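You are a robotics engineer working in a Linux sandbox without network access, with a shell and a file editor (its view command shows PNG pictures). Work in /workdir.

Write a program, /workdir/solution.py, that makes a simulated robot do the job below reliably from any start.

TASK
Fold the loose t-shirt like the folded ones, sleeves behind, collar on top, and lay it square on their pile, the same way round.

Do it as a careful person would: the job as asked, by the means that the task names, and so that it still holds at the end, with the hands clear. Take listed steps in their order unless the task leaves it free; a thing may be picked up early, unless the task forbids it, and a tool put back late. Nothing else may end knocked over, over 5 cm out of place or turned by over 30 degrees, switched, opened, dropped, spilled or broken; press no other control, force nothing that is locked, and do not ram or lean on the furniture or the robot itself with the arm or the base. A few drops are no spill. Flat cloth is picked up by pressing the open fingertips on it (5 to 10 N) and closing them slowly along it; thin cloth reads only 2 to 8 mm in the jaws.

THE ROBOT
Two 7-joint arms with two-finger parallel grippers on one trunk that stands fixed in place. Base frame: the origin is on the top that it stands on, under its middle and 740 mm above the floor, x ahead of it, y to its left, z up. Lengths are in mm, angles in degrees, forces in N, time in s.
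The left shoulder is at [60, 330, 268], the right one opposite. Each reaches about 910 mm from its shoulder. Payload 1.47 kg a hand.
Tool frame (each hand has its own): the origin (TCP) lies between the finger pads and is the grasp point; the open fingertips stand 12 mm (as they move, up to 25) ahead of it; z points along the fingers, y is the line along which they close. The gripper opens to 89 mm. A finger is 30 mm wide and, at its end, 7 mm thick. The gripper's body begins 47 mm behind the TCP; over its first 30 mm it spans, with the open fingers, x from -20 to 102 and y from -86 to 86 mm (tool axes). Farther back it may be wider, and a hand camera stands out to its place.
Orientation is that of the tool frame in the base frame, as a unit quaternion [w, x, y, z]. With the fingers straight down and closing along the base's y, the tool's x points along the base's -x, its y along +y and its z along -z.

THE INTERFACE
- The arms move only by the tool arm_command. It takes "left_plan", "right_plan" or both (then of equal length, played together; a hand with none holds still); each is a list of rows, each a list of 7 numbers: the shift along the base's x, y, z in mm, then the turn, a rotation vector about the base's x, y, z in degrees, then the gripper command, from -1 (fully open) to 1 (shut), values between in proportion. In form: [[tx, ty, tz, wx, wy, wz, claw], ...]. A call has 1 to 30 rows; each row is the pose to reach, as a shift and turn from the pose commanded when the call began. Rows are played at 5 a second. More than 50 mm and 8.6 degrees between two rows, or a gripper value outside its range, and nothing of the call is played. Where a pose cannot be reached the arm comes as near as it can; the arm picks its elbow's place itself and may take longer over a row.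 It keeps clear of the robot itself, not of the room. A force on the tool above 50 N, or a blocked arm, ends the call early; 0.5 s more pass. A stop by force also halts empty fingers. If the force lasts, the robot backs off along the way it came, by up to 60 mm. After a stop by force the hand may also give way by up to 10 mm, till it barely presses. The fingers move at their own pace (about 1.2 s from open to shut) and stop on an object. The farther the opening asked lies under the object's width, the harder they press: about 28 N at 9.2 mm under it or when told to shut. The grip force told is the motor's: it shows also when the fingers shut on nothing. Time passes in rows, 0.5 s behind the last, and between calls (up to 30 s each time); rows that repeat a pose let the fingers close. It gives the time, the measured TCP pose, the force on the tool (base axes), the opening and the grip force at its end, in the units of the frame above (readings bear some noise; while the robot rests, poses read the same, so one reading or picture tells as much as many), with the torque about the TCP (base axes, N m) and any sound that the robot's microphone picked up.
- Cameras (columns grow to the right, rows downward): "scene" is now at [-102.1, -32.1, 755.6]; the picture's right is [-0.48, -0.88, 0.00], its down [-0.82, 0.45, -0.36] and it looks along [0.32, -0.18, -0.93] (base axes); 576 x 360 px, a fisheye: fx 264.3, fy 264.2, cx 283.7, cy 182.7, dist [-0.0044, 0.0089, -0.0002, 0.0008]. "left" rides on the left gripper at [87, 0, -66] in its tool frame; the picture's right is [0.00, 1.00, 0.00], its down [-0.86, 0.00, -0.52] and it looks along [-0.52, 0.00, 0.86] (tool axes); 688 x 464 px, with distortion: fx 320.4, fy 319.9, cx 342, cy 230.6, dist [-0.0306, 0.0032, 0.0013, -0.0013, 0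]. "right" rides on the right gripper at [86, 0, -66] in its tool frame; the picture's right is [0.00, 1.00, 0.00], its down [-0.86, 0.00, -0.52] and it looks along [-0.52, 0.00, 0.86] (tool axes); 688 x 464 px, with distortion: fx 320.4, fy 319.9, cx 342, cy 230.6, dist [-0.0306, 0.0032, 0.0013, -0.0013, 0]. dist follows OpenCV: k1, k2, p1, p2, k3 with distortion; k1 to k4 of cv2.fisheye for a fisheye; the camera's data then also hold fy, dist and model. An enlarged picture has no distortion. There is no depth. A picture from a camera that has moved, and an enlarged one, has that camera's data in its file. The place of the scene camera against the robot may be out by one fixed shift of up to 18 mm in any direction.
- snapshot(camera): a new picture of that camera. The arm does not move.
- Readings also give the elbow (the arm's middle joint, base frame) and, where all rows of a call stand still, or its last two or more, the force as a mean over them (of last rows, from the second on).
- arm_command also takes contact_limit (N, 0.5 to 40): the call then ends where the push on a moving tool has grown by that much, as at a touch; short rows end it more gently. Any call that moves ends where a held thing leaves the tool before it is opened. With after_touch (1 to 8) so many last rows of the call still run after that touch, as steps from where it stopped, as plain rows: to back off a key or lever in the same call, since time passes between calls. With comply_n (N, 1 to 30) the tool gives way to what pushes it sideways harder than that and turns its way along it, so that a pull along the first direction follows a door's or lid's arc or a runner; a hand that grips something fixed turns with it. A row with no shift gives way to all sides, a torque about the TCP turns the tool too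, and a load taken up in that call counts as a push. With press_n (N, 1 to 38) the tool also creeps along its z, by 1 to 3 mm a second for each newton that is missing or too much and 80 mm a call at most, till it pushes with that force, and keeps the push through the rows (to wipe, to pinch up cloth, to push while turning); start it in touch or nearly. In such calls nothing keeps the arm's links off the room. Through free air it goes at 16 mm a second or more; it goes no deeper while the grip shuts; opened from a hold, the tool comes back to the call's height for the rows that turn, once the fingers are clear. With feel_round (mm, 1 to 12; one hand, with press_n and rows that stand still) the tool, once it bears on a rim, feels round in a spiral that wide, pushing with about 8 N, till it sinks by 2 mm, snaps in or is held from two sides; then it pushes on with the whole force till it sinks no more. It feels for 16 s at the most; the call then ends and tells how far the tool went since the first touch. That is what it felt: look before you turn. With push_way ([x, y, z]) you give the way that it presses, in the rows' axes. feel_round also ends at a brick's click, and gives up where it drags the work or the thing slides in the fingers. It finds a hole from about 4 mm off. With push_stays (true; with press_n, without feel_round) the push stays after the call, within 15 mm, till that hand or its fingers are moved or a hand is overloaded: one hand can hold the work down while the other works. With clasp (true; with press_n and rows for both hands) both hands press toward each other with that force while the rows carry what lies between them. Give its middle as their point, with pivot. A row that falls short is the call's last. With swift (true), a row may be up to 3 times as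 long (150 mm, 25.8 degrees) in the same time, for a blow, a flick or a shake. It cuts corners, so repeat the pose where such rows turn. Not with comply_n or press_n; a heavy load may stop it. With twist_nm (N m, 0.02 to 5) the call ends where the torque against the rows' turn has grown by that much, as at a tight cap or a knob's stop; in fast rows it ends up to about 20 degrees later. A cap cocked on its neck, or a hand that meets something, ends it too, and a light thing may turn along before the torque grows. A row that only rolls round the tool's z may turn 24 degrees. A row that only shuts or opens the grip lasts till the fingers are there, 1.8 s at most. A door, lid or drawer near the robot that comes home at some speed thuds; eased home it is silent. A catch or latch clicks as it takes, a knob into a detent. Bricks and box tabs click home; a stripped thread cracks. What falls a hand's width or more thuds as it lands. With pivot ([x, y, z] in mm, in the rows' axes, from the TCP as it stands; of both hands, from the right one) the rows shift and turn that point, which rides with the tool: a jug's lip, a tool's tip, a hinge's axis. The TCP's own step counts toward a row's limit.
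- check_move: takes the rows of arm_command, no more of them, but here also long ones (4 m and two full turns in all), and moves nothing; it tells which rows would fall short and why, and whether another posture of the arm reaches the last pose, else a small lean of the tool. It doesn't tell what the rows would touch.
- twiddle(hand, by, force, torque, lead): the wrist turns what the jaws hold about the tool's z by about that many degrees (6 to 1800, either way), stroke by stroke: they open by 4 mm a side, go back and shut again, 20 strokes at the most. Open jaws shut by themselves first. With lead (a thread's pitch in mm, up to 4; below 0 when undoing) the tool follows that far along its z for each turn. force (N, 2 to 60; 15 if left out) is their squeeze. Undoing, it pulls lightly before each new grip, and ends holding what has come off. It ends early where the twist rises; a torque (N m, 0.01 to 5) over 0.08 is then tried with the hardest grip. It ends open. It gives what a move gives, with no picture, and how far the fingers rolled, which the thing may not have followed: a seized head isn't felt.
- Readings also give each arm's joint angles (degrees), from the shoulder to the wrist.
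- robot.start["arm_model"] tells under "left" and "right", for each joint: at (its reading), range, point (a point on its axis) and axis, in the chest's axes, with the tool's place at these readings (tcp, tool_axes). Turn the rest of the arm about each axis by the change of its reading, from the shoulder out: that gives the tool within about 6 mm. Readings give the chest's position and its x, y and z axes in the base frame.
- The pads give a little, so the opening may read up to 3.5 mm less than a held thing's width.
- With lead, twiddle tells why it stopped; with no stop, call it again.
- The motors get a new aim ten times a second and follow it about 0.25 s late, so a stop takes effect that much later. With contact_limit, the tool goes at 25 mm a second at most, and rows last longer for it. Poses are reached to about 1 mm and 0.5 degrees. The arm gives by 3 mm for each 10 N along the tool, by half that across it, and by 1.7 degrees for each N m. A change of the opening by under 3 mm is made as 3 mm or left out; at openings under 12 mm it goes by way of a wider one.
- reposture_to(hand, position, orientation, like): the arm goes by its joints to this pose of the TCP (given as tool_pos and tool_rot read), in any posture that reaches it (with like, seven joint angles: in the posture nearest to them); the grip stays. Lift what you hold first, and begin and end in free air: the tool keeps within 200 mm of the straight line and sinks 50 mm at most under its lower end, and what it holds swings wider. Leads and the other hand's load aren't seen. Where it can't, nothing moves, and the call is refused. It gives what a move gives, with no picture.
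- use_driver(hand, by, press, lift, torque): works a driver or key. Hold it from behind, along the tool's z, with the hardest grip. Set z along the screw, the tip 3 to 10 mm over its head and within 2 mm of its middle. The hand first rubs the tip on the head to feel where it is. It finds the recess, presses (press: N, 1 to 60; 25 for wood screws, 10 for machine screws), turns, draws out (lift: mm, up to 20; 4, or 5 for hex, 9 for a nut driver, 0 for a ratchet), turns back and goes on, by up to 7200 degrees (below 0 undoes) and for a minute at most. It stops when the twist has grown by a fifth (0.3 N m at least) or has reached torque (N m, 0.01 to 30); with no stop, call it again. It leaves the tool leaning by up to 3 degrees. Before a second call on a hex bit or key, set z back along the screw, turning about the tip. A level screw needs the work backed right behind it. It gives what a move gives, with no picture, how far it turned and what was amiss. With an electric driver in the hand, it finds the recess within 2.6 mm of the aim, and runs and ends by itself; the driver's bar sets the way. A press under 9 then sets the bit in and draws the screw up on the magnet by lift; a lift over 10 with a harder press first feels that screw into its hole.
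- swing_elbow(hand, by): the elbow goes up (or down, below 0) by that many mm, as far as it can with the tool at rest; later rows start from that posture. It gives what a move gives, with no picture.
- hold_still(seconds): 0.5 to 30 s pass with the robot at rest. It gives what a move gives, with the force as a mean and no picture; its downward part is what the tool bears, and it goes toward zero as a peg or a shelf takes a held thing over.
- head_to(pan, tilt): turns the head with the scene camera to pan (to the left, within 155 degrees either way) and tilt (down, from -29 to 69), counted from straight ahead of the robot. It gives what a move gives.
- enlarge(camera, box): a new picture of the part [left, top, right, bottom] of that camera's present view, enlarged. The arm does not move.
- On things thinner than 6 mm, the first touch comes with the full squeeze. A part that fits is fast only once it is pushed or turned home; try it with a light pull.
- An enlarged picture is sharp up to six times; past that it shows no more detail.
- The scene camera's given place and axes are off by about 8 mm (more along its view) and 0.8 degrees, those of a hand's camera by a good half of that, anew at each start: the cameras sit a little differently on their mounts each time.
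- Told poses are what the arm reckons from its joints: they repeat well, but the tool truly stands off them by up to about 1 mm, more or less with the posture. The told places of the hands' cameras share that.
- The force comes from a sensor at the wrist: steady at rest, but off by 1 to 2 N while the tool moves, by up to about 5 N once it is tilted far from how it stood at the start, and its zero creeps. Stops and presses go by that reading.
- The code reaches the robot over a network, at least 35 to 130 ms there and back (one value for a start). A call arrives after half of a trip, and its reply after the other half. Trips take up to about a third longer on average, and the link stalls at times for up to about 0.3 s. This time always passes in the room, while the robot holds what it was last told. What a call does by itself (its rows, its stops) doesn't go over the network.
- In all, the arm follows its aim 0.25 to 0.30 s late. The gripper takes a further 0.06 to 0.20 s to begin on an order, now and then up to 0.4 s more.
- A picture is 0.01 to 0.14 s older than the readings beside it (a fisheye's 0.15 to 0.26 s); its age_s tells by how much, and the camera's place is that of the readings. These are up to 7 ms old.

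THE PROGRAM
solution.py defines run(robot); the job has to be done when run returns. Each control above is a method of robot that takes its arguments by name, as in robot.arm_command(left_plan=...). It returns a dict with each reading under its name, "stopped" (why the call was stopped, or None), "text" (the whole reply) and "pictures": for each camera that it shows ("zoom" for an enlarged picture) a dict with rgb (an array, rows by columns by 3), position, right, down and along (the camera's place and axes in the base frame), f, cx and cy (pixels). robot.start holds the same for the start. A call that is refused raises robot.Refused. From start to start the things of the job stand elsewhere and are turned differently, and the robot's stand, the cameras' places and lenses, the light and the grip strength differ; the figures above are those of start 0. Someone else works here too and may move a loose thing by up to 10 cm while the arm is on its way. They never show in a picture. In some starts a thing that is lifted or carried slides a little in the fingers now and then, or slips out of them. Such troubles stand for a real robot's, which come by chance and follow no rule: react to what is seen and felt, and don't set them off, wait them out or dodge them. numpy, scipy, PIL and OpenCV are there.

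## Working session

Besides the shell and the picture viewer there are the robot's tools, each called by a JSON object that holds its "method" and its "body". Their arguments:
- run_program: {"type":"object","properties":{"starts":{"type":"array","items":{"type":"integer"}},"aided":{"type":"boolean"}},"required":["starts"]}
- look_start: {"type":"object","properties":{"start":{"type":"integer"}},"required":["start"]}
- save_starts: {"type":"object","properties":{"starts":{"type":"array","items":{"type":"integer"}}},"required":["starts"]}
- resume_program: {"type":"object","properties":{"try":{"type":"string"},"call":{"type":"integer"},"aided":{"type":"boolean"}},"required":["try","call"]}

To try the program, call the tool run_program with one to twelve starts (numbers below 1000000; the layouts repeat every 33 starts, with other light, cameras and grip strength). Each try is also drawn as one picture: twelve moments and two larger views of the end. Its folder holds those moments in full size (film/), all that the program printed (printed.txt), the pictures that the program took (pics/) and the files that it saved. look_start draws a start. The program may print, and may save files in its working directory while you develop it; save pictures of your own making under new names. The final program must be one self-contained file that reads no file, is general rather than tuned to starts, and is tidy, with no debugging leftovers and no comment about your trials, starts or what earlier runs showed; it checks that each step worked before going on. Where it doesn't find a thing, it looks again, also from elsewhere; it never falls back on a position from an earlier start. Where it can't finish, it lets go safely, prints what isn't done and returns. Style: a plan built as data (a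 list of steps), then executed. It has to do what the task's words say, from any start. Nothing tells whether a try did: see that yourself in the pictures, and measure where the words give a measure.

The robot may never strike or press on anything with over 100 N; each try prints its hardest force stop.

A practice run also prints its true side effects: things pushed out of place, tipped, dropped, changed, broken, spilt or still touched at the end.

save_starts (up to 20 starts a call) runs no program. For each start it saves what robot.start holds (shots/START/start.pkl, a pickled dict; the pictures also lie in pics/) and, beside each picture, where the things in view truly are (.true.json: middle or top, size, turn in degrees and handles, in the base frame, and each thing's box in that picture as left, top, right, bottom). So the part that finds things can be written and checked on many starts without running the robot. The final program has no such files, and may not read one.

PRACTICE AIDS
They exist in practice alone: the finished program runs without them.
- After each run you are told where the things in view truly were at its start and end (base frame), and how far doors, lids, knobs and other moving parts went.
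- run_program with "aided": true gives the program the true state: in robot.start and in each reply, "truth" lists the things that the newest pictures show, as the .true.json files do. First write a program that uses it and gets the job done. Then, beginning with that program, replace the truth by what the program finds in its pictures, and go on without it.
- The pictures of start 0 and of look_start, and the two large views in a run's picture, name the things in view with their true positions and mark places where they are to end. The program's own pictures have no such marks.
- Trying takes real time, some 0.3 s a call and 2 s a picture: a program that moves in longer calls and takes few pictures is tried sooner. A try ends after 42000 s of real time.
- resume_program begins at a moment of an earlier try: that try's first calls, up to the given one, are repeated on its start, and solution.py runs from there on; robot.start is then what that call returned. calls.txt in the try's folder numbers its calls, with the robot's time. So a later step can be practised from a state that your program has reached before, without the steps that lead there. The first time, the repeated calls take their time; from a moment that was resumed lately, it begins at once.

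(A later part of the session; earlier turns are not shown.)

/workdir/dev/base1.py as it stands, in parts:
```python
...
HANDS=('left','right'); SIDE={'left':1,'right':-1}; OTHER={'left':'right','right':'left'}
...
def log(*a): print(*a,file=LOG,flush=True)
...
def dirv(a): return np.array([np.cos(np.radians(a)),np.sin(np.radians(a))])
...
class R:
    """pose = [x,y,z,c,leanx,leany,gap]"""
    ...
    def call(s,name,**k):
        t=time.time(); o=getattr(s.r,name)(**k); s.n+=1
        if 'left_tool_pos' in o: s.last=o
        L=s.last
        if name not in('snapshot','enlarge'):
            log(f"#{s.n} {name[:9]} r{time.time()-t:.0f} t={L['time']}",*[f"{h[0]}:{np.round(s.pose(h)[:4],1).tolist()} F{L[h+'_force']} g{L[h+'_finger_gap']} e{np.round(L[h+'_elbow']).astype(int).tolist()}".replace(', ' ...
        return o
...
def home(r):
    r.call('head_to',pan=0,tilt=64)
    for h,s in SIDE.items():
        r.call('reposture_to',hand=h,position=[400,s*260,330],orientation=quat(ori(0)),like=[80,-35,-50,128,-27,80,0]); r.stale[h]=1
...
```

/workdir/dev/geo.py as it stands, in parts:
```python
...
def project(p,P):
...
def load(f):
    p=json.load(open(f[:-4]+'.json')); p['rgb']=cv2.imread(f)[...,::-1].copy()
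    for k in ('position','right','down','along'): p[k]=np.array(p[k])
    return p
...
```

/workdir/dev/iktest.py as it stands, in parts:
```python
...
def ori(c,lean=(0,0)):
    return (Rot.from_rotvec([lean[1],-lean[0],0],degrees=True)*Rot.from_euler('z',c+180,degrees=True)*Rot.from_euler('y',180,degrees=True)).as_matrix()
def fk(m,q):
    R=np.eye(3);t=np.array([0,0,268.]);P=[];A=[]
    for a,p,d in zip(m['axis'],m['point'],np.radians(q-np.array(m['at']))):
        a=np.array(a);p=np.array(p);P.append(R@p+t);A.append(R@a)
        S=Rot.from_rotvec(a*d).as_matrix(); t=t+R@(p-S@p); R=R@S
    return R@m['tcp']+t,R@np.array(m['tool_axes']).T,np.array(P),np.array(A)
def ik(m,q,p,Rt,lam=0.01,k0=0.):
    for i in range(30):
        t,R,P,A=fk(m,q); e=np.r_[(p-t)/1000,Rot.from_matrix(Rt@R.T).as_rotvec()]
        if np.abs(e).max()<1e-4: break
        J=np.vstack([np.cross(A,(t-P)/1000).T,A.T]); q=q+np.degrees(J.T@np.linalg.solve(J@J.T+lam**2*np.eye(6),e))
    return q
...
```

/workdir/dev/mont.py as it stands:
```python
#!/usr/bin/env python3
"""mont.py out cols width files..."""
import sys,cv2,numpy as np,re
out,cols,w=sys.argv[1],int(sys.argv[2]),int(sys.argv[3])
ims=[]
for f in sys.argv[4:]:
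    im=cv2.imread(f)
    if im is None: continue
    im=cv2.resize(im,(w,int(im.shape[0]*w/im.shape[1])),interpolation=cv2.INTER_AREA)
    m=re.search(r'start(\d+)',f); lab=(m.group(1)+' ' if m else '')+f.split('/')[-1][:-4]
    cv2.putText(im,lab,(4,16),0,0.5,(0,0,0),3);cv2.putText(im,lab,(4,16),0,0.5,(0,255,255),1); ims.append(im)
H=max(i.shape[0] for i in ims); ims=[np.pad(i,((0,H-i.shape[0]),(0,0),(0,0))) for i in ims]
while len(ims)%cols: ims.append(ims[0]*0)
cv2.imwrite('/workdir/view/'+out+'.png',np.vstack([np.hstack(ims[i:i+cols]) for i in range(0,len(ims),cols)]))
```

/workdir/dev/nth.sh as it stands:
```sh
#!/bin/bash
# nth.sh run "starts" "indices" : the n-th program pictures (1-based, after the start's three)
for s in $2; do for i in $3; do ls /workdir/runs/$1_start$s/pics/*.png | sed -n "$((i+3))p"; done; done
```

```bash
cd /workdir; grep -v arm_comma runs/012_start9/log.txt | grep -v '^#' | cut -c1-300; cat > /tmp/t.py <<'E'
import sys; sys.path.insert(0,'dev')
from iktest import *
M,D=pickle.load(open('runs/012_start9/kin.pkl','rb'))
print(M['right']['at'])
for h,a,qa,b,qb,dt,st,stop in D[1::2][:10]+D[1::2][20:30]+D[1::2][40:50]:
    q=np.array(qa); m=M[h]
    for s in np.linspace(0,1,10):
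        w=a+(b-a)*s; q=ik(m,q,w[:3],ori(w[3],w[4:6]))
    print(b[:4].round(),round(dt,1),np.array(qb),(qb-q)[:3],stop or '')
E
python3 /tmp/t.py; cd dev; python3 mont.py k 3 576 $(bash nth.sh 012 9 '1 2 3')
```

```text
[80, -45, -60, 128, -35, 80, 0] [60.4, -33.8, -36.0, 123.9, -19.4, 84.9, 31.2]
[80, -45, -60, 128, -35, 80, 0] [61.3, -34.2, -36.6, 123.8, -19.7, 85.2, 31.7]
[80, -45, -60, 128, -35, 80, 0] [60.7, -34.2, -36.2, 124.1, -19.4, 84.7, 31.2]
[80, -45, -60, 128, -35, 80, 0] [61.4, -34.0, -36.6, 123.8, -19.7, 85.0, 31.4]
[-100, 45, 120, 128, -35, 80, 0] [-107.9, 39.5, 137.0, 123.4, -25.5, 87.9, 37.4]
[-100, 45, 120, 128, -35, 80, 0] [-108.1, 39.6, 137.4, 123.5, -25.5, 87.8, 37.4]
[-100, 45, 120, 128, -35, 80, 0] [-108.3, 39.2, 137.5, 123.3, -25.4, 87.8, 37.6]
[-100, 45, 120, 128, -35, 80, 0] [-108.3, 39.4, 137.5, 123.4, -25.4, 87.8, 37.4]
[-70, 65, 100, 128, -55, 80, 0] [-102.7, 42.5, 134.8, 123.0, -28.6, 90.0, 40.8]
[-70, 65, 100, 128, -55, 80, 0] [-103.5, 42.1, 135.0, 122.9, -28.0, 89.7, 40.2]
[-70, 65, 100, 128, -55, 80, 0] [-97.3, 46.5, 132.7, 122.5, -32.1, 92.7, 44.3]
[-70, 65, 100, 128, -55, 80, 0] [-96.7, 47.0, 132.7, 122.5, -32.7, 92.8, 44.9]
[-75.7, 35.2, 118.5, 116.4, -30.8, 83.1, 33.1] [141.0, -461.9, 522.0]
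[-64.1, 49.3, 117.0, 114.8, -42.7, 92.1, 43.5] time: 174.1
left_tool_pos: [435.9, 153.4, 301.0]
left_tool_rot: [0.002, 0.987, -0.162, 0.001]
left_force: [-0.3, -0.1, 0.4]
left_wrist_torque: [0.0, -0.04, -0.01]
left_finger_gap: 89.0
left_finger_for
[-64.1, 49.3, 117.0, 114.8, -42.7, 92.1, 43.5] [192.1, -495.2, 477.1]
[-81.2, 29.9, 120.6, 116.9, -25.9, 80.4, 29.3] time: 175.3
left_tool_pos: [435.9, 153.4, 301.1]
left_tool_rot: [0.002, 0.987, -0.162, 0.0]
left_force: [-0.2, -0.1, 0.3]
left_wrist_torque: [0.0, -0.02, -0.01]
left_finger_gap: 89.0
left_finger_force
[43.75, 2.66, 4.33, 102.16, -0.15, 75.1, -131.81]
[ 480. -160.  209.  -39.] 1.8 [ 61.3  -2.4 -38.7 122.1  -1.9  60.   62.3] [-2.6  0.1  2.7] 
[ 384. -219.  364.  -31.] 2.6 [ 60.7 -31.3 -30.  118.9 -15.   88.9  65.5] [ 1.4 -0.3 -0.9] 
[ 372. -244.  237.  -12.] 2.0 [ 60.7 -38.5 -37.9 142.  -23.7  71.3  49.3] [-0.3  0.1  0.1] 
[ 391. -155.  148.   35.] 2.0 [ 84.3 -20.4 -55.2 142.8 -21.6  51.2   9.9] [-0.3  0.2  0.4] 
[ 391. -155.  148.   35.] 3.6 [ 84.1 -20.6 -55.  142.9 -21.7  51.2  10.1] [-0.  -0.1  0.1] 
[ 393. -182.  174.  -23.] 2.2 [ 68.8 -22.6 -42.9 142.9 -18.4  55.3  61.7] [-0.4  0.1  0.3] 
[ 433. -195.  157.   18.] 1.8 [ 80.4 -16.2 -58.9 138.  -17.5  52.1  15.9] [ 0.6 -0.3 -0.5] 
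[ 256. -181.  341.   39.] 1.9 [ 75.4 -51.3 -22.2 134.9 -17.   94.   21.4] [-0.5  0.2  0.3] 
[ 454. -188.  277.   39.] 2.4 [ 86.5 -23.  -57.5 119.9 -20.   74.1  -2. ] [ 0.7 -0.3 -0.5] 
[ 493. -240.  177.   16.] 2.6 [ 90.4  -7.6 -77.1 127.4  -9.1  54.8   2.7] [ 0.1 -0.  -0.1] 
[ 443. -160.  401.   -9.] 2.0 [-96.4  16.3 130.8  98.5 -12.4  92.4  44.1] [ 2.3  0.6 -1.6] 
[ 385. -170.  376.   13.] 1.4 [-97.1  32.  139.9 113.5 -20.2  91.6  33.4] [-1.  -0.4  0.6] 
[ 217. -192.  342.  -23.] 3.2 [-113.8   55.4  166.8  138.5  -10.7   96.1   80.5] [-0.4  0.1  0.2] 
[ 272. -186.  163.  -33.] 1.8 [-115.8   45.7  150.6  161.3  -23.2   62.7   86.8] [ 3.7  1.2 -3.5] 
[ 272. -186.  164.  -33.] 3.6 [-115.9   45.8  150.6  161.4  -23.2   62.6   86.8] [-0.1  0.  -0.1] 
[ 369. -231.  217.  -20.] 2.0 [-112.7   39.2  137.3  143.8  -26.9   69.4   61.3] [ 0.3  0.1 -0.1] 
[ 340. -172.  425.   36.] 2.0 [-91.4  37.8 144.8 108.8 -21.5 102.4  18.1] [ 0.1 -0.1 -0.1] 
[ 351. -226.  332.   28.] 2.0 [-99.6  48.3 141.3 128.  -28.1  92.9  23. ] [0.  0.1 0. ] 
[ 236. -182.  233.   10.] 2.2 [-106.7   57.8  155.3  155.4  -21.3   80.3   53.1] [-0.1  0.  -0. ] 
[ 478. -156.  271.   10.] 2.1 [-88.9  11.2 116.  114.7 -10.6  70.7  20.9] [-0.5 -0.1  0.4] 
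[ 307. -207.  348.   11.] 2.0 [-101.2   49.9  149.1  129.6  -23.5   95.4   43.9] [ 0.9  0.3 -0.5] 
[ 244. -202.  384.  -11.] 1.4 [-108.9   51.8  162.2  128.4  -14.3  101.5   67.8] [-0.  0.  0.] 
[ 415. -223.  200.  -15.] 3.2 [-103.9   29.9  126.3  137.8  -26.5   63.7   54. ] [ 0.3  0.3 -0.2] 
[ 400. -244.  191.   29.] 1.8 [-101.    41.1  122.6  141.7  -36.5   67.9   15.8] [-0.7 -0.6  0.5] 
[ 400. -244.  191.   29.] 3.6 [-101.    41.1  122.6  141.7  -36.5   67.9   15.8] [-0.1  0.1  0.1] 
[ 349. -258.  378.   28.] 1.6 [-105.4   47.6  145.1  121.1  -25.4   99.4   16.5] [0.1 0.1 0. ] 
[ 206. -160.  210.  -25.] 3.2 [-104.4   56.4  158.7  159.7  -18.4   75.8   92.8] [ 14.2   3.  -11.4] 
[ 426. -240.  379.   27.] 2.8 [-83.6  44.2 128.3 108.5 -33.8 100.5  19.7] [ 0.9  0.8 -0.1] 
[ 328. -159.  361.   -9.] 1.7 [-94.3  40.8 145.5 122.2 -21.8  92.9  65.7] [-0.1 -0.1  0. ] 
[ 337. -151.  252.  -29.] 1.2 [-99.7  37.6 141.6 138.4 -23.3  74.3  83.9] [ 0.2  0.2 -0.2] 
```

View /workdir/view/k.png

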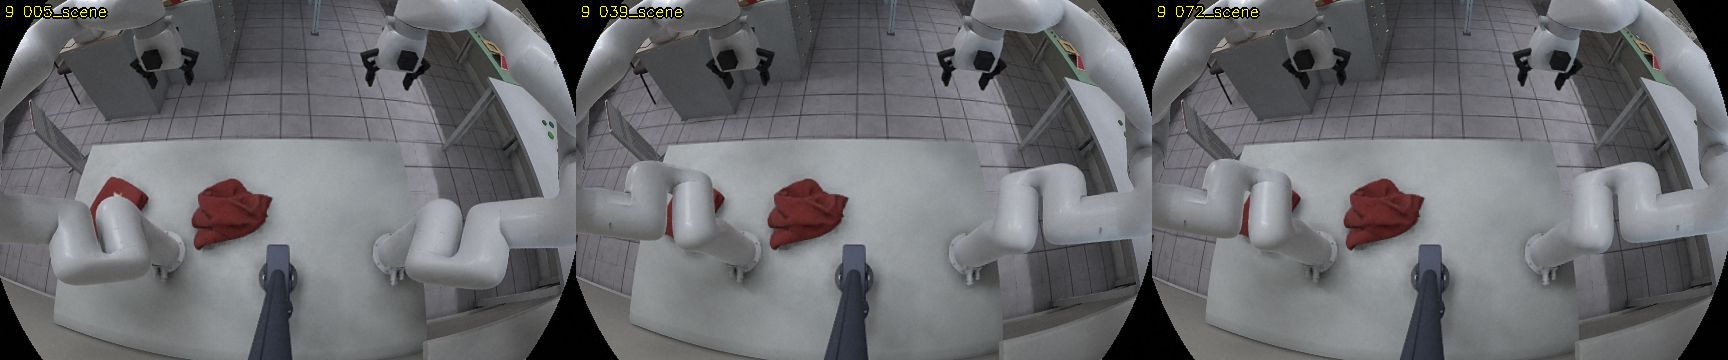

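```bash
cd /workdir; cat > dev/exp8.py <<'E'
def run(robot):
    r=R(robot); home(r); D=[]
    def shot(n,cam,box=None):
        o=r.shot(n,cam,box); D.append((n,{k:v for k,v in o.items()},dict(r.last))); return o
    def pile():
        T=[t for t in r.call('snapshot',camera='scene')['truth'] if 'folded' in t['name']]; log([(t['centre'],t['yaw']) for t in T]); return min(T,key=lambda t:t['centre'][2])
    shot('home','scene'); shot('home','left'); shot('home','right')
    for x,y in((200,150),(400,170)):
        r.go(**{h:[dict(p=[x,s*y,100],c=s*30,lean=(-15,0))] for h,s in SIDE.items()})
        shot('cal','scene',[170,90,400,270]); shot('cal','left')
    home(r)
    r.go(left=[dict(p=[350,300,330],c=90,lean=(0,-59))],right=[dict(p=[350,-100,200],c=0,g=45)]); shot('side','left'); shot('side','scene')
    r.go(right=[dict(c=90)]); shot('side','left')
    r.go(right=[dict(g=0,n=6)]); shot('side','left')
    r.go(left=[dict(p=[600,150,330],c=45,lean=(-40,-40))]); shot('side','left')
    r.go(right=[dict(g=89)]); home(r)
    t=pile(); c=np.array(t['centre'][:2]); a=t['yaw']%180; u=dirv(a)
    L=20
    def P(c,a,w,z): return {h:dict(p=[*(c+s*dirv(a)*w),z],c=a-90+s*90,lean=-s*dirv(a)*L) for h,s in SIDE.items()}
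    def go(*W,**k): return r.go(**{h:[w[h] for w in W] for h in HANDS},**k)
    go(P(c,a,125,120),P(c,a,125,22)); go(P(c,a,103,22),step=10); pile()
    for w in (101,99,97):
        go(P(c,a,w,22))
        if abs(r.last['left_force'][1])>6: break
    shot('clasp','scene'); pile()
    c2=np.array([330,280*np.sign(c[1])])
    go(P(np.array([330,c[1]]),90,w,22),P(c2,90,w,22),step=20); pile()
    go(P(np.array([330,c[1]]),90,w,22),P(c,a,w,22),step=20); go(P(c,a,125,22),P(c,a,125,150)); home(r); pile()
    pickle.dump((robot.start['arm_model'],D),open('kin.pkl','wb'))
E
cat dev/base1.py dev/exp8.py > solution.py
```

```text
(no output)
```

{"method": "run_program", "body": {"starts": [28,14,3,21], "aided": true}}

```text
start 28: the program ran to its end; ended at 61 s after 43 calls; force stops 1, the hardest at 59 N; side effects: tee pile was pushed out of place; picture: runs/013_start28/film.png
truly, at the start (base frame, mm): embroidered red t-shirt middle [331.0, -175.0, 26.0], its own corners (two of the hem, then the upper outer ends) [[313.0, -170.0, 1.0], [350.0, -225.0, 1.0], [374.0, -260.0, 5.0], [261.0, -105.0, 1.0]], the middle of its top edge [338.0, -290.0, 1.0], 24% lying open; folded red t-shirt middle [233.0, 68.0, 31.0], turned 75.0 degrees; folded red t-shirt middle [235.0, 65.0, 10.0], turned 72.0 degrees
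truly, at the end (base frame, mm): embroidered red t-shirt middle [335.0, -172.0, 24.0], its own corners (two of the hem, then the upper outer ends) [[313.0, -170.0, 1.0], [350.0, -225.0, 1.0], [374.0, -260.0, 5.0], [261.0, -105.0, 1.0]], the middle of its top edge [339.0, -292.0, 2.0], 24% lying open; folded red t-shirt middle [273.0, 58.0, 31.0], turned 90.0 degrees; folded red t-shirt middle [282.0, 58.0, 10.0], turned 93.0 degrees

start 14: the program ran to its end; ended at 61 s after 43 calls; force stops 0; side effects: none; picture: runs/013_start14/film.png
truly, at the start (base frame, mm): embroidered red t-shirt middle [330.0, -102.0, 26.0], its own corners (two of the hem, then the upper outer ends) [[316.0, -90.0, 1.0], [326.0, -156.0, 1.0], [334.0, -197.0, 5.0], [296.0, -10.0, 1.0]], the middle of its top edge [289.0, -209.0, 1.0], 24% lying open; folded red t-shirt middle [259.0, 145.0, 31.0], turned 86.0 degrees; folded red t-shirt middle [260.0, 146.0, 10.0], turned 83.0 degrees
truly, at the end (base frame, mm): embroidered red t-shirt middle [347.0, -65.0, 21.0], its own corners (two of the hem, then the upper outer ends) [[340.0, -70.0, 1.0], [336.0, -136.0, 1.0], [330.0, -176.0, 9.0], [330.0, 15.0, 7.0]], the middle of its top edge [244.0, -119.0, 2.0], 28% lying open; folded red t-shirt middle [272.0, 140.0, 31.0], turned 80.0 degrees; folded red t-shirt middle [277.0, 153.0, 10.0], turned 79.0 degrees

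start 3: the program ran to its end; ended at 62 s after 45 calls; force stops 2, the hardest at 50 N; side effects: tee pile is still touched; picture: runs/013_start3/film.png
truly, at the start (base frame, mm): embroidered red t-shirt middle [315.0, -132.0, 26.0], its own corners (two of the hem, then the upper outer ends) [[296.0, -128.0, 1.0], [337.0, -180.0, 1.0], [364.0, -213.0, 5.0], [240.0, -68.0, 1.0]], the middle of its top edge [330.0, -246.0, 1.0], 24% lying open; folded red t-shirt middle [198.0, 157.0, 31.0], turned 99.0 degrees; folded red t-shirt middle [198.0, 148.0, 10.0], turned 96.0 degrees
truly, at the end (base frame, mm): embroidered red t-shirt middle [315.0, -132.0, 26.0], its own corners (two of the hem, then the upper outer ends) [[296.0, -128.0, 1.0], [337.0, -180.0, 1.0], [364.0, -213.0, 5.0], [240.0, -68.0, 1.0]], the middle of its top edge [330.0, -246.0, 1.0], 24% lying open; folded red t-shirt middle [162.0, 168.0, 31.0], turned 86.0 degrees; folded red t-shirt middle [165.0, 126.0, 10.0], turned 82.0 degrees

start 21: the program ran to its end; ended at 65 s after 52 calls; force stops 0; side effects: none; picture: runs/013_start21/film.png
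truly, at the start (base frame, mm): embroidered red t-shirt middle [169.0, 118.0, 26.0], its own corners (two of the hem, then the upper outer ends) [[188.0, 115.0, 1.0], [143.0, 164.0, 1.0], [114.0, 195.0, 5.0], [249.0, 59.0, 1.0]], the middle of its top edge [146.0, 230.0, 1.0], 24% lying open; folded red t-shirt middle [217.0, -117.0, 31.0], turned -63.0 degrees; folded red t-shirt middle [214.0, -118.0, 10.0], turned -66.0 degrees
truly, at the end (base frame, mm): embroidered red t-shirt middle [170.0, 118.0, 25.0], its own corners (two of the hem, then the upper outer ends) [[188.0, 115.0, 1.0], [143.0, 164.0, 1.0], [114.0, 195.0, 5.0], [249.0, 59.0, 1.0]], the middle of its top edge [146.0, 230.0, 1.0], 24% lying open; folded red t-shirt middle [218.0, -119.0, 31.0], turned -65.0 degrees; folded red t-shirt middle [214.0, -118.0, 10.0], turned -66.0 degrees
```

```bash
cd /workdir; for s in 28 14 3 21; do echo == $s; sed -n '28,60p' runs/013_start$s/log.txt | grep -v "head_to\|shot" | cut -c1-250; done; cd dev; python3 mont.py k 4 480 $(bash nth.sh 013 14 '2 4 5 6 8 9 10 11 12 15')  $(bash nth.sh 013 21 '1 2')
```

```text
== 28
#28 reposture r1 t=38.9 l:[400.0,259.5,330.4,0.2] F[-0.1,0.1,0.2] g88.9 e[24,457,535] r:[400.3,-260.4,329.8,-0.1] F[0.5,-0.1,0.6] g88.9 e[12,-433,543] 
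[([233.0, 68.0, 31.0], 75.0), ([235.0, 65.0, 10.0], 72.0)]
#30 arm_comma r4 t=43.7 l:[274.1,184.4,21.0,71.6] F[0.7,0.1,-0.8] g88.9 e[87,395,557] r:[195.9,-53.8,22.7,-108.0] F[0.4,0.5,0.5] g88.9 e[78,-269,559] 
#31 arm_comma r4 t=44.9 l:[268.8,167.3,21.5,71.2] F[5.7,15.2,0.5] g89.7 e[93,387,558] r:[198.0,-38.7,18.7,-107.0] F[-7.0,-11.3,8.0] g90.0 e[85,-258,556] 
[([234.0, 66.0, 31.0], 74.0), ([238.0, 65.0, 10.0], 72.0)]
#33 arm_comma r1 t=45.9 l:[270.4,167.2,21.1,71.1] F[8.5,21.4,0.9] g89.7 e[94,386,558] r:[200.4,-38.3,18.4,-106.7] F[-13.9,-23.3,13.8] g90.5 e[86,-258,556] 
[([236.0, 66.0, 31.0], 74.0), ([240.0, 65.0, 10.0], 72.0)]
#36 arm_comma r16 t=50.2 l:[336.9,393.8,26.0,90.2] F[4.5,23.9,2.9] g90.0 e[68,400,557] r:[338.3,176.8,22.1,-90.7] F[-4.1,-28.4,3.9] g90.0 e[152,-157,492] 
[([338.0, 286.0, 36.0], 92.0), ([342.0, 287.0, 14.0], 90.0)]
#38 arm_comma r3 t=52.6 l:[336.0,256.9,21.5,91.0] F[1.2,2.7,0.1] g89.2 e[90,386,559] r:[331.9,40.3,24.4,-90.5] F[0.8,-2.7,1.1] g89.2 e[148,-232,535] stopped in row 10 (left hand): the force on the tool passed its limit at 59 N (the readings are from 
#39 arm_comma r6 t=55.3 l:[272.8,183.8,150.1,72.3] F[0.7,0.3,-0.9] g88.9 e[-48,469,508] r:[196.6,-53.1,149.5,-108.4] F[0.2,0.5,0.4] g88.9 e[-106,-413,500] 
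#41 reposture r1 t=58.4 l:[400.8,259.8,330.6,0.0] F[-0.1,0.2,0.2] g88.9 e[21,450,538] r:[196.7,-53.0,149.8,-108.4] F[0.3,0.6,0.1] g88.9 e[-106,-413,501] 
#42 reposture r1 t=61.4 l:[400.1,259.6,329.8,0.1] F[-0.1,-0.3,0.1] g88.9 e[20,451,537] r:[400.0,-260.3,330.2,-0.0] F[-0.3,0.1,0.0] g88.9 e[23,-455,535] 
[([273.0, 58.0, 31.0], 90.0), ([282.0, 58.0, 10.0], 93.0)]
== 14
#28 reposture r1 t=40.8 l:[400.2,259.8,330.2,0.1] F[0.2,-0.1,-0.1] g88.7 e[24,457,535] r:[400.1,-260.5,330.6,-0.0] F[-0.4,-0.4,-0.3] g88.7 e[12,-435,543] 
[([259.0, 145.0, 31.0], 86.0), ([260.0, 146.0, 10.0], 83.0)]
#30 arm_comma r4 t=44.7 l:[275.0,269.9,22.1,83.2] F[0.0,0.2,-0.2] g88.7 e[25,428,547] r:[245.3,22.3,22.0,-96.9] F[-0.7,0.2,0.5] g88.7 e[104,-238,548] 
#31 arm_comma r6 t=45.9 l:[274.3,252.2,23.3,81.9] F[1.1,17.1,1.6] g89.1 e[33,426,548] r:[246.3,35.8,20.6,-96.4] F[-3.9,-15.4,6.9] g89.7 e[106,-231,545] 
[([261.0, 146.0, 32.0], 84.0), ([264.0, 150.0, 11.0], 82.0)]
#33 arm_comma r5 t=46.8 l:[274.8,252.9,23.2,81.5] F[1.2,28.0,3.1] g89.7 e[34,426,549] r:[246.1,37.7,19.3,-96.7] F[-5.0,-30.1,8.5] g90.4 e[107,-228,544] 
[([263.0, 146.0, 32.0], 84.0), ([267.0, 151.0, 11.0], 82.0)]
#36 arm_comma r23 t=50.3 l:[337.0,384.7,26.8,89.3] F[1.2,1.1,0.4] g89.1 e[55,422,551] r:[335.8,169.1,20.8,-89.4] F[0.1,-1.1,2.3] g89.7 e[142,-155,494] stopped in row 12 (right hand): the held thing left the tool; the commanded pose is now the measure
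[([341.0, 276.0, 31.0], 91.0), ([345.0, 278.0, 10.0], 90.0)]
#38 arm_comma r21 t=53.4 l:[278.3,249.5,25.1,84.0] F[5.2,11.1,8.6] g89.1 e[32,426,548] r:[248.0,39.0,19.1,-97.9] F[-0.7,-9.7,1.8] g89.1 e[108,-227,543] 
#39 arm_comma r9 t=55.0 l:[268.5,266.7,146.9,82.3] F[0.1,-0.4,-0.2] g88.7 e[-118,452,472] r:[245.0,28.1,151.7,-96.6] F[-0.2,0.0,-0.1] g88.7 e[33,-354,563] 
#41 reposture r1 t=58.2 l:[400.1,260.0,330.3,-0.1] F[0.0,-0.6,-0.2] g88.7 e[24,456,535] r:[244.5,28.2,152.1,-96.6] F[-0.2,-0.2,0.2] g88.7 e[32,-355,563] 
#42 reposture r1 t=61.3 l:[400.2,259.8,330.4,-0.0] F[0.1,-0.4,-0.2] g88.7 e[24,456,535] r:[400.6,-260.3,330.4,0.0] F[-0.2,0.1,0.2] g88.7 e[16,-441,541] 
[([272.0, 140.0, 31.0], 80.0), ([277.0, 153.0, 10.0], 79.0)]
== 3
#28 reposture r1 t=40.2 l:[399.9,259.6,329.8,-0.1] F[-0.1,-0.1,0.4] g88.8 e[19,450,537] r:[399.5,-260.8,329.9,-0.3] F[0.2,0.1,-0.2] g88.8 e[11,-435,542] 
[([198.0, 157.0, 31.0], 99.0), ([198.0, 148.0, 10.0], 96.0)]
#30 arm_comma r2 t=43.8 l:[269.1,265.7,199.6,57.6] F[-0.2,0.1,0.1] g88.8 e[-122,493,438] r:[286.0,-88.3,203.0,-50.5] F[0.0,0.2,-0.2] g88.8 e[-5,-418,545] stopped in row 10 (left hand): the arm was blocked (upper arm on something outside); the command
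#31 arm_comma r1 t=46.0 l:[258.9,260.9,178.9,61.0] F[0.0,-0.4,0.0] g88.8 e[-119,510,422] r:[277.7,-74.3,183.7,-53.7] F[-0.1,0.2,-0.1] g88.8 e[2,-409,549] stopped in row 4 (left hand): the arm was blocked (upper arm on something outside); the commande
[([198.0, 157.0, 31.0], 99.0), ([198.0, 148.0, 10.0], 96.0)]
#33 arm_comma r1 t=47.8 l:[250.2,258.4,160.3,64.2] F[0.2,-0.1,0.2] g88.8 e[-120,524,405] r:[270.8,-60.3,167.3,-56.7] F[0.0,0.1,0.3] g88.8 e[10,-398,554] stopped in row 2 (left hand): the arm was blocked (upper arm on something outside); the commanded
#34 arm_comma r1 t=48.7 l:[244.6,256.6,147.8,66.7] F[0.3,-0.1,0.3] g88.8 e[-128,518,402] r:[263.4,-51.3,152.7,-59.7] F[-0.2,-1.2,-2.8] g88.8 e[16,-388,557] stopped in row 2 (left hand): the arm was blocked (upper arm on something outside); the comman
#35 arm_comma r1 t=50.4 l:[240.1,253.3,141.9,67.1] F[0.0,0.0,0.2] g88.8 e[-120,535,388] r:[264.8,-44.6,149.2,-60.6] F[-0.1,0.1,0.1] g88.8 e[20,-383,558] stopped in row 2 (left hand): the arm was blocked (upper arm on something outside); the commanded
[([198.0, 157.0, 31.0], 99.0), ([198.0, 148.0, 10.0], 96.0)]
#38 arm_comma r1 t=52.7 l:[303.7,246.7,55.8,83.8] F[0.6,0.2,1.3] g88.8 e[14,484,518] r:[311.5,24.0,55.9,-81.6] F[0.2,0.4,-0.3] g88.8 e[111,-259,553] stopped in row 8 (left hand): the force on the tool passed its limit at 50 N (the readings are from a
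[([198.0, 157.0, 31.0], 99.0), ([198.0, 148.0, 10.0], 96.0)]
#40 arm_comma r4 t=54.1 l:[326.8,245.7,32.6,88.5] F[-0.1,2.3,3.1] g89.9 e[71,468,531] r:[324.7,44.0,32.7,-88.2] F[1.1,0.4,0.2] g89.2 e[133,-230,539] stopped in row 4 (left hand): the force on the tool passed its limit at 50 N (the readings are from a
#41 arm_comma r9 t=55.8 l:[240.9,261.2,26.1,93.2] F[0.8,-0.2,1.8] g89.5 e[-116,563,327] r:[240.6,28.1,26.4,-85.3] F[2.7,-0.5,3.4] g88.1 e[104,-245,550] 
#43 reposture r3 t=59.6 l:[399.9,259.1,330.5,0.0] F[0.1,-0.2,-0.1] g88.8 e[25,459,534] r:[240.4,28.1,26.3,-85.3] F[2.5,-0.3,3.7] g88.4 e[104,-245,550] 
#44 reposture r3 t=62.2 l:[399.9,260.0,329.8,-0.0] F[0.2,-0.3,0.1] g88.8 e[25,460,534] r:[399.8,-260.6,330.5,-0.1] F[0.1,0.4,-0.1] g88.8 e[24,-457,535] 
[([162.0, 168.0, 31.0], 86.0), ([165.0, 126.0, 10.0], 82.0)]
== 21
#28 reposture r1 t=40.6 l:[400.2,259.5,329.9,-0.1] F[0.1,0.2,-0.2] g88.7 e[24,456,535] r:[399.5,-260.4,330.6,-0.2] F[0.1,-0.4,0.3] g88.3 e[11,-434,543] 
[([217.0, -117.0, 31.0], -63.0), ([214.0, -118.0, 10.0], -66.0)]
#30 arm_comma r4 t=45.1 l:[163.3,-2.9,38.9,-246.0] F[0.8,0.2,0.3] g88.7 e[53,282,562] r:[265.4,-232.0,21.9,-65.8] F[0.3,0.2,-0.1] g88.3 e[53,-393,559] 
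#31 arm_comma r6 t=46.0 l:[162.9,-2.9,38.7,-245.0] F[0.9,0.2,0.2] g88.7 e[53,283,562] r:[265.3,-231.2,21.8,-65.6] F[0.0,0.2,-0.1] g88.3 e[53,-393,559] 
#32 arm_comma r5 t=46.8 l:[163.6,-2.9,38.7,-245.0] F[0.9,0.0,0.4] g88.7 e[54,282,562] r:[265.4,-231.2,21.8,-65.6] F[0.3,0.2,-0.1] g88.3 e[53,-393,559] 
[([217.0, -117.0, 31.0], -63.0), ([214.0, -118.0, 10.0], -66.0)]
#34 arm_comma r5 t=47.8 l:[163.6,-2.9,38.7,-245.0] F[0.9,0.1,0.3] g88.7 e[54,282,562] r:[264.4,-229.9,21.5,-65.6] F[0.0,0.1,-0.3] g88.3 e[53,-394,559] 
#35 arm_comma r4 t=48.7 l:[163.6,-2.9,38.7,-245.0] F[0.9,0.0,0.2] g88.7 e[54,282,562] r:[264.4,-230.0,21.6,-65.6] F[0.0,0.1,-0.2] g88.3 e[53,-394,559] 
#36 arm_comma r5 t=49.5 l:[163.6,-2.9,38.7,-245.0] F[0.8,-0.1,0.3] g88.7 e[54,282,562] r:[264.5,-229.2,21.5,-65.6] F[0.1,-0.1,-0.4] g88.3 e[53,-393,559] 
#37 arm_comma r4 t=50.4 l:[163.6,-2.9,38.7,-245.0] F[0.9,0.0,0.2] g88.7 e[54,282,562] r:[264.5,-229.2,21.5,-65.6] F[0.2,-0.1,-0.3] g88.3 e[53,-393,559] 
#38 arm_comma r5 t=51.3 l:[163.6,-2.9,38.7,-245.0] F[0.9,-0.1,0.3] g88.7 e[54,282,562] r:[264.3,-228.2,21.6,-65.6] F[0.1,0.0,-0.4] g88.3 e[54,-393,559] 
#39 arm_comma r4 t=52.1 l:[163.6,-2.9,38.7,-245.0] F[0.9,0.0,0.3] g88.7 e[54,282,562] r:[263.5,-228.1,21.5,-65.6] F[0.0,0.0,-0.1] g88.3 e[53,-394,559] 
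[([217.0, -117.0, 31.0], -63.0), ([214.0, -118.0, 10.0], -66.0)]
#42 arm_comma r5 t=53.2 l:[165.1,-3.5,38.8,-240.7] F[0.9,0.0,0.4] g88.7 e[56,281,562] r:[265.7,-228.2,21.7,-66.2] F[0.2,0.1,-0.3] g88.3 e[55,-393,559] 
#43 arm_comma r5 t=54.3 l:[168.5,-3.9,38.9,-233.1] F[0.9,0.0,0.2] g88.7 e[56,280,561] r:[268.4,-227.2,21.4,-67.5] F[0.2,0.0,-0.2] g88.3 e[57,-391,559] 
[([217.0, -117.0, 31.0], -63.0), ([214.0, -118.0, 10.0], -66.0)]
#45 arm_comma r5 t=55.3 l:[168.5,-3.8,38.8,-233.1] F[0.9,0.0,0.3] g88.7 e[56,280,561] r:[270.5,-227.4,21.5,-68.0] F[0.1,-0.1,0.1] g88.3 e[58,-390,560] 
#46 arm_comma r4 t=56.1 l:[168.5,-3.8,38.8,-233.1] F[0.9,0.0,0.4] g88.7 e[56,280,561] r:[271.3,-226.8,21.5,-68.5] F[0.3,-0.2,0.1] g88.3 e[59,-389,560] 
#47 arm_comma r5 t=57.0 l:[168.5,-3.9,38.8,-233.1] F[0.8,0.0,0.3] g88.7 e[56,280,561] r:[271.3,-226.8,21.5,-68.5] F[0.2,-0.2,0.2] g88.3 e[59,-389,560] 
#48 arm_comma r4 t=57.8 l:[168.5,-3.8,38.8,-233.1] F[1.0,0.0,0.3] g88.7 e[56,280,561] r:[271.3,-226.8,21.5,-68.5] F[0.2,-0.1,0.0] g88.3 e[59,-389,560] 
#50 reposture r9 t=62.6 l:[400.5,260.1,330.1,0.1] F[0.1,0.2,-0.1] g88.7 e[23,457,535] r:[271.3,-226.8,21.5,-68.5] F[0.2,-0.2,0.1] g88.3 e[59,-389,560] 
#51 reposture r1 t=64.7 l:[400.5,259.9,330.0,0.2] F[0.1,0.2,-0.1] g88.7 e[23,457,535] r:[400.2,-260.3,330.1,0.0] F[0.4,0.0,0.0] g88.3 e[23,-457,535] 
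[([218.0, -119.0, 31.0], -65.0), ([214.0, -118.0, 10.0], -66.0)]
```

View /workdir/view/k.png

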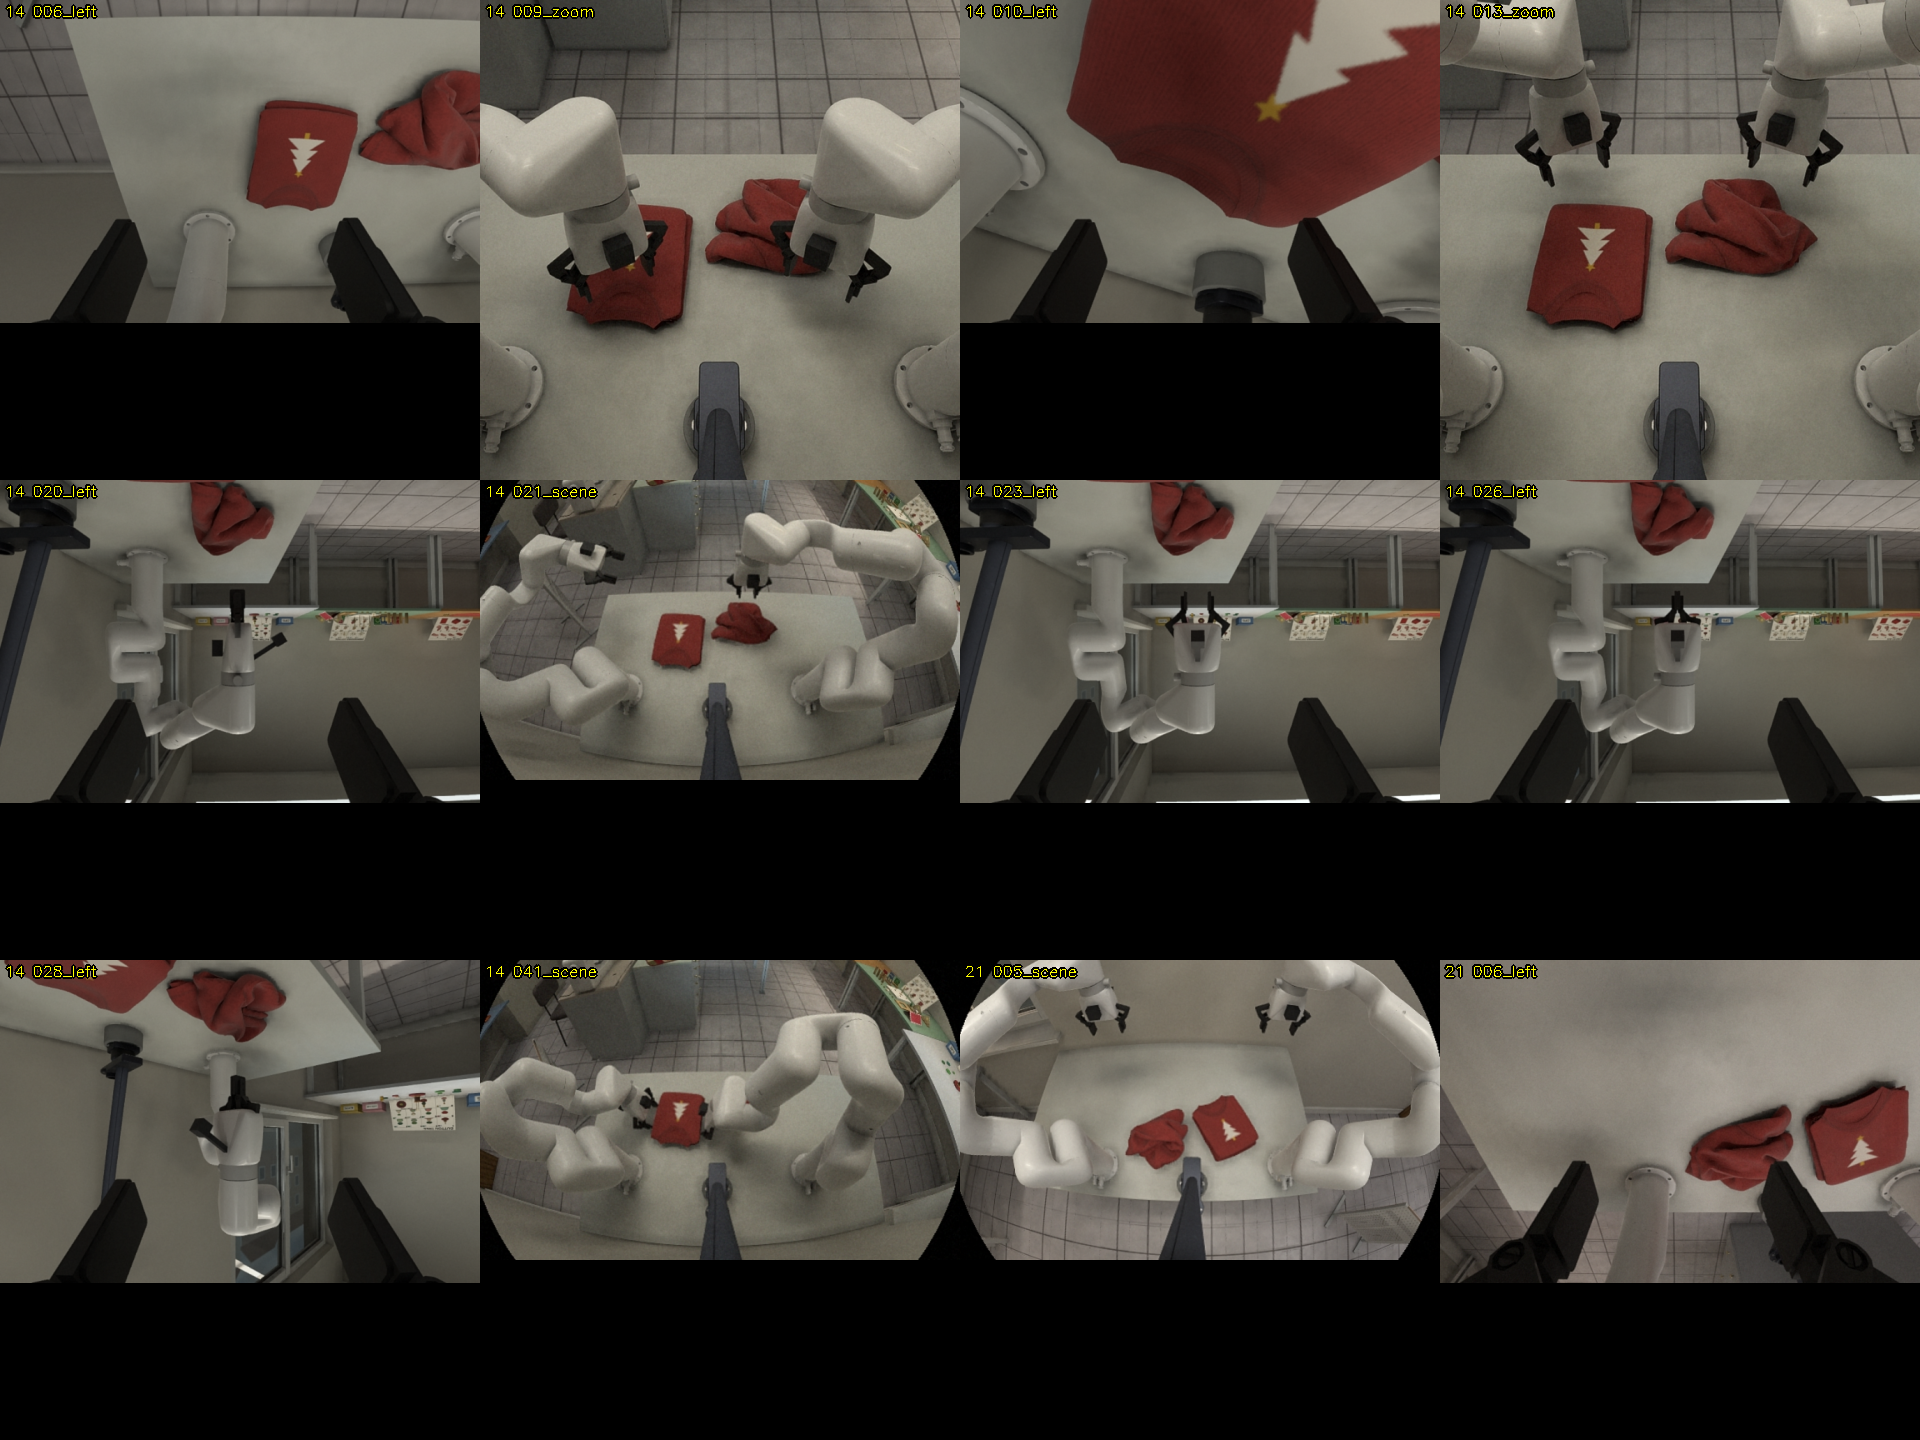

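```bash
cd /workdir; cat > /tmp/t.py <<'E'
import sys; sys.path.insert(0,'dev')
from iktest import *; from geo import *
M,D=pickle.load(open('runs/013_start14/kin.pkl','rb'))
def spheres(h,q,gap):
    t,R,P,A=fk(M[h],q); s=1 if h=='right' else -1
    L=[(P[1]-[0,0,z],r) for z,r in((0,55),(90,50),(170,48),(250,60))]
    L+=[(P[1]+s*70*A[1],50),(P[1]+s*70*A[1]+95*A[2],48),(P[1]+120*A[2],48),(P[1]+210*A[2],46),(P[3],55),(P[3]-s*65*A[3],48),(P[5]-270*A[4]-s*45*A[3],50),(P[5]-190*A[4],45),(P[5]-100*A[4]+s*35*A[5],50),(P[5]+s*60*A[5],42),(P[5],45)]
    w=gap/2
    for p,r in[((0,w,0),17),((0,-w,0),17),((0,w+20,-45),24),((0,-w-20,-45),24),((0,20,-80),34),((0,-20,-80),34),((0,0,-130),42),((0,0,-190),42),((0,0,-245),42),((90,0,-72),22),((55,0,-90),12),((-40,0,-88),22)]: L.append((t+R@p,r))
    return L
ims=[]
for i in (7,9,10,11,5,8):
    n,o,last=D[i]; p=list(o['pictures'].values())[0]; k=2; im=cv2.resize(p['rgb'][...,::-1],None,fx=k,fy=k); im=cv2.convertScaleAbs(im,alpha=1.5)
    for h in ('right',) if i in(7,9,10,11) else ('left','right'):
        for c,r in spheres(h,np.array(last[h+'_joint angles']),last[h+'_finger_gap']):
            uv=project(p,c); cv2.circle(im,tuple((uv*k).astype(int)),int(k*p['f']*r/np.linalg.norm(c-p['position'])),(0,255,0),1)
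    ims.append(im[160:800,280:880] if i in(7,9,10,11) else cv2.resize(im[:640,200:1100] if i==8 else im[:640,100:1000],(900,640)))
cv2.imwrite('view/k.png',cv2.resize(np.vstack([np.hstack(ims[:1]+ims[2:4]),np.hstack(ims[4:])]),None,fx=.85,fy=.85,interpolation=cv2.INTER_AREA))
print({k:v for k,v in p.items() if k!='rgb'})
print(fk(M['left'],np.zeros(7))[3],fk(M['right'],np.zeros(7))[3])
E
python3 /tmp/t.py
```

```text
{'position': array([-85.6,   0.1, 761.4]), 'right': array([ 0., -1.,  0.]), 'down': array([-0.9, -0. , -0.4]), 'along': array([ 0.4,  0. , -0.9]), 'f': 264.3, 'cx': 283.7, 'cy': 182.7, 'fy': 264.2, 'dist': array([-0.,  0., -0.,  0.]), 'model': 'fisheye', 'age_s': 0.196}
[[ 0.  0. -1.]
 [-0.  1.  0.]
 [ 0. -0. -1.]
 [-0.  1.  0.]
 [ 0.  0. -1.]
 [-0.  1.  0.]
 [-0.  0. -1.]] [[ 0.  0.  1.]
 [ 0.  1.  0.]
 [-0. -0.  1.]
 [ 0.  1.  0.]
 [ 0.  0.  1.]
 [ 0.  1. -0.]
 [ 0.  0.  1.]]
```

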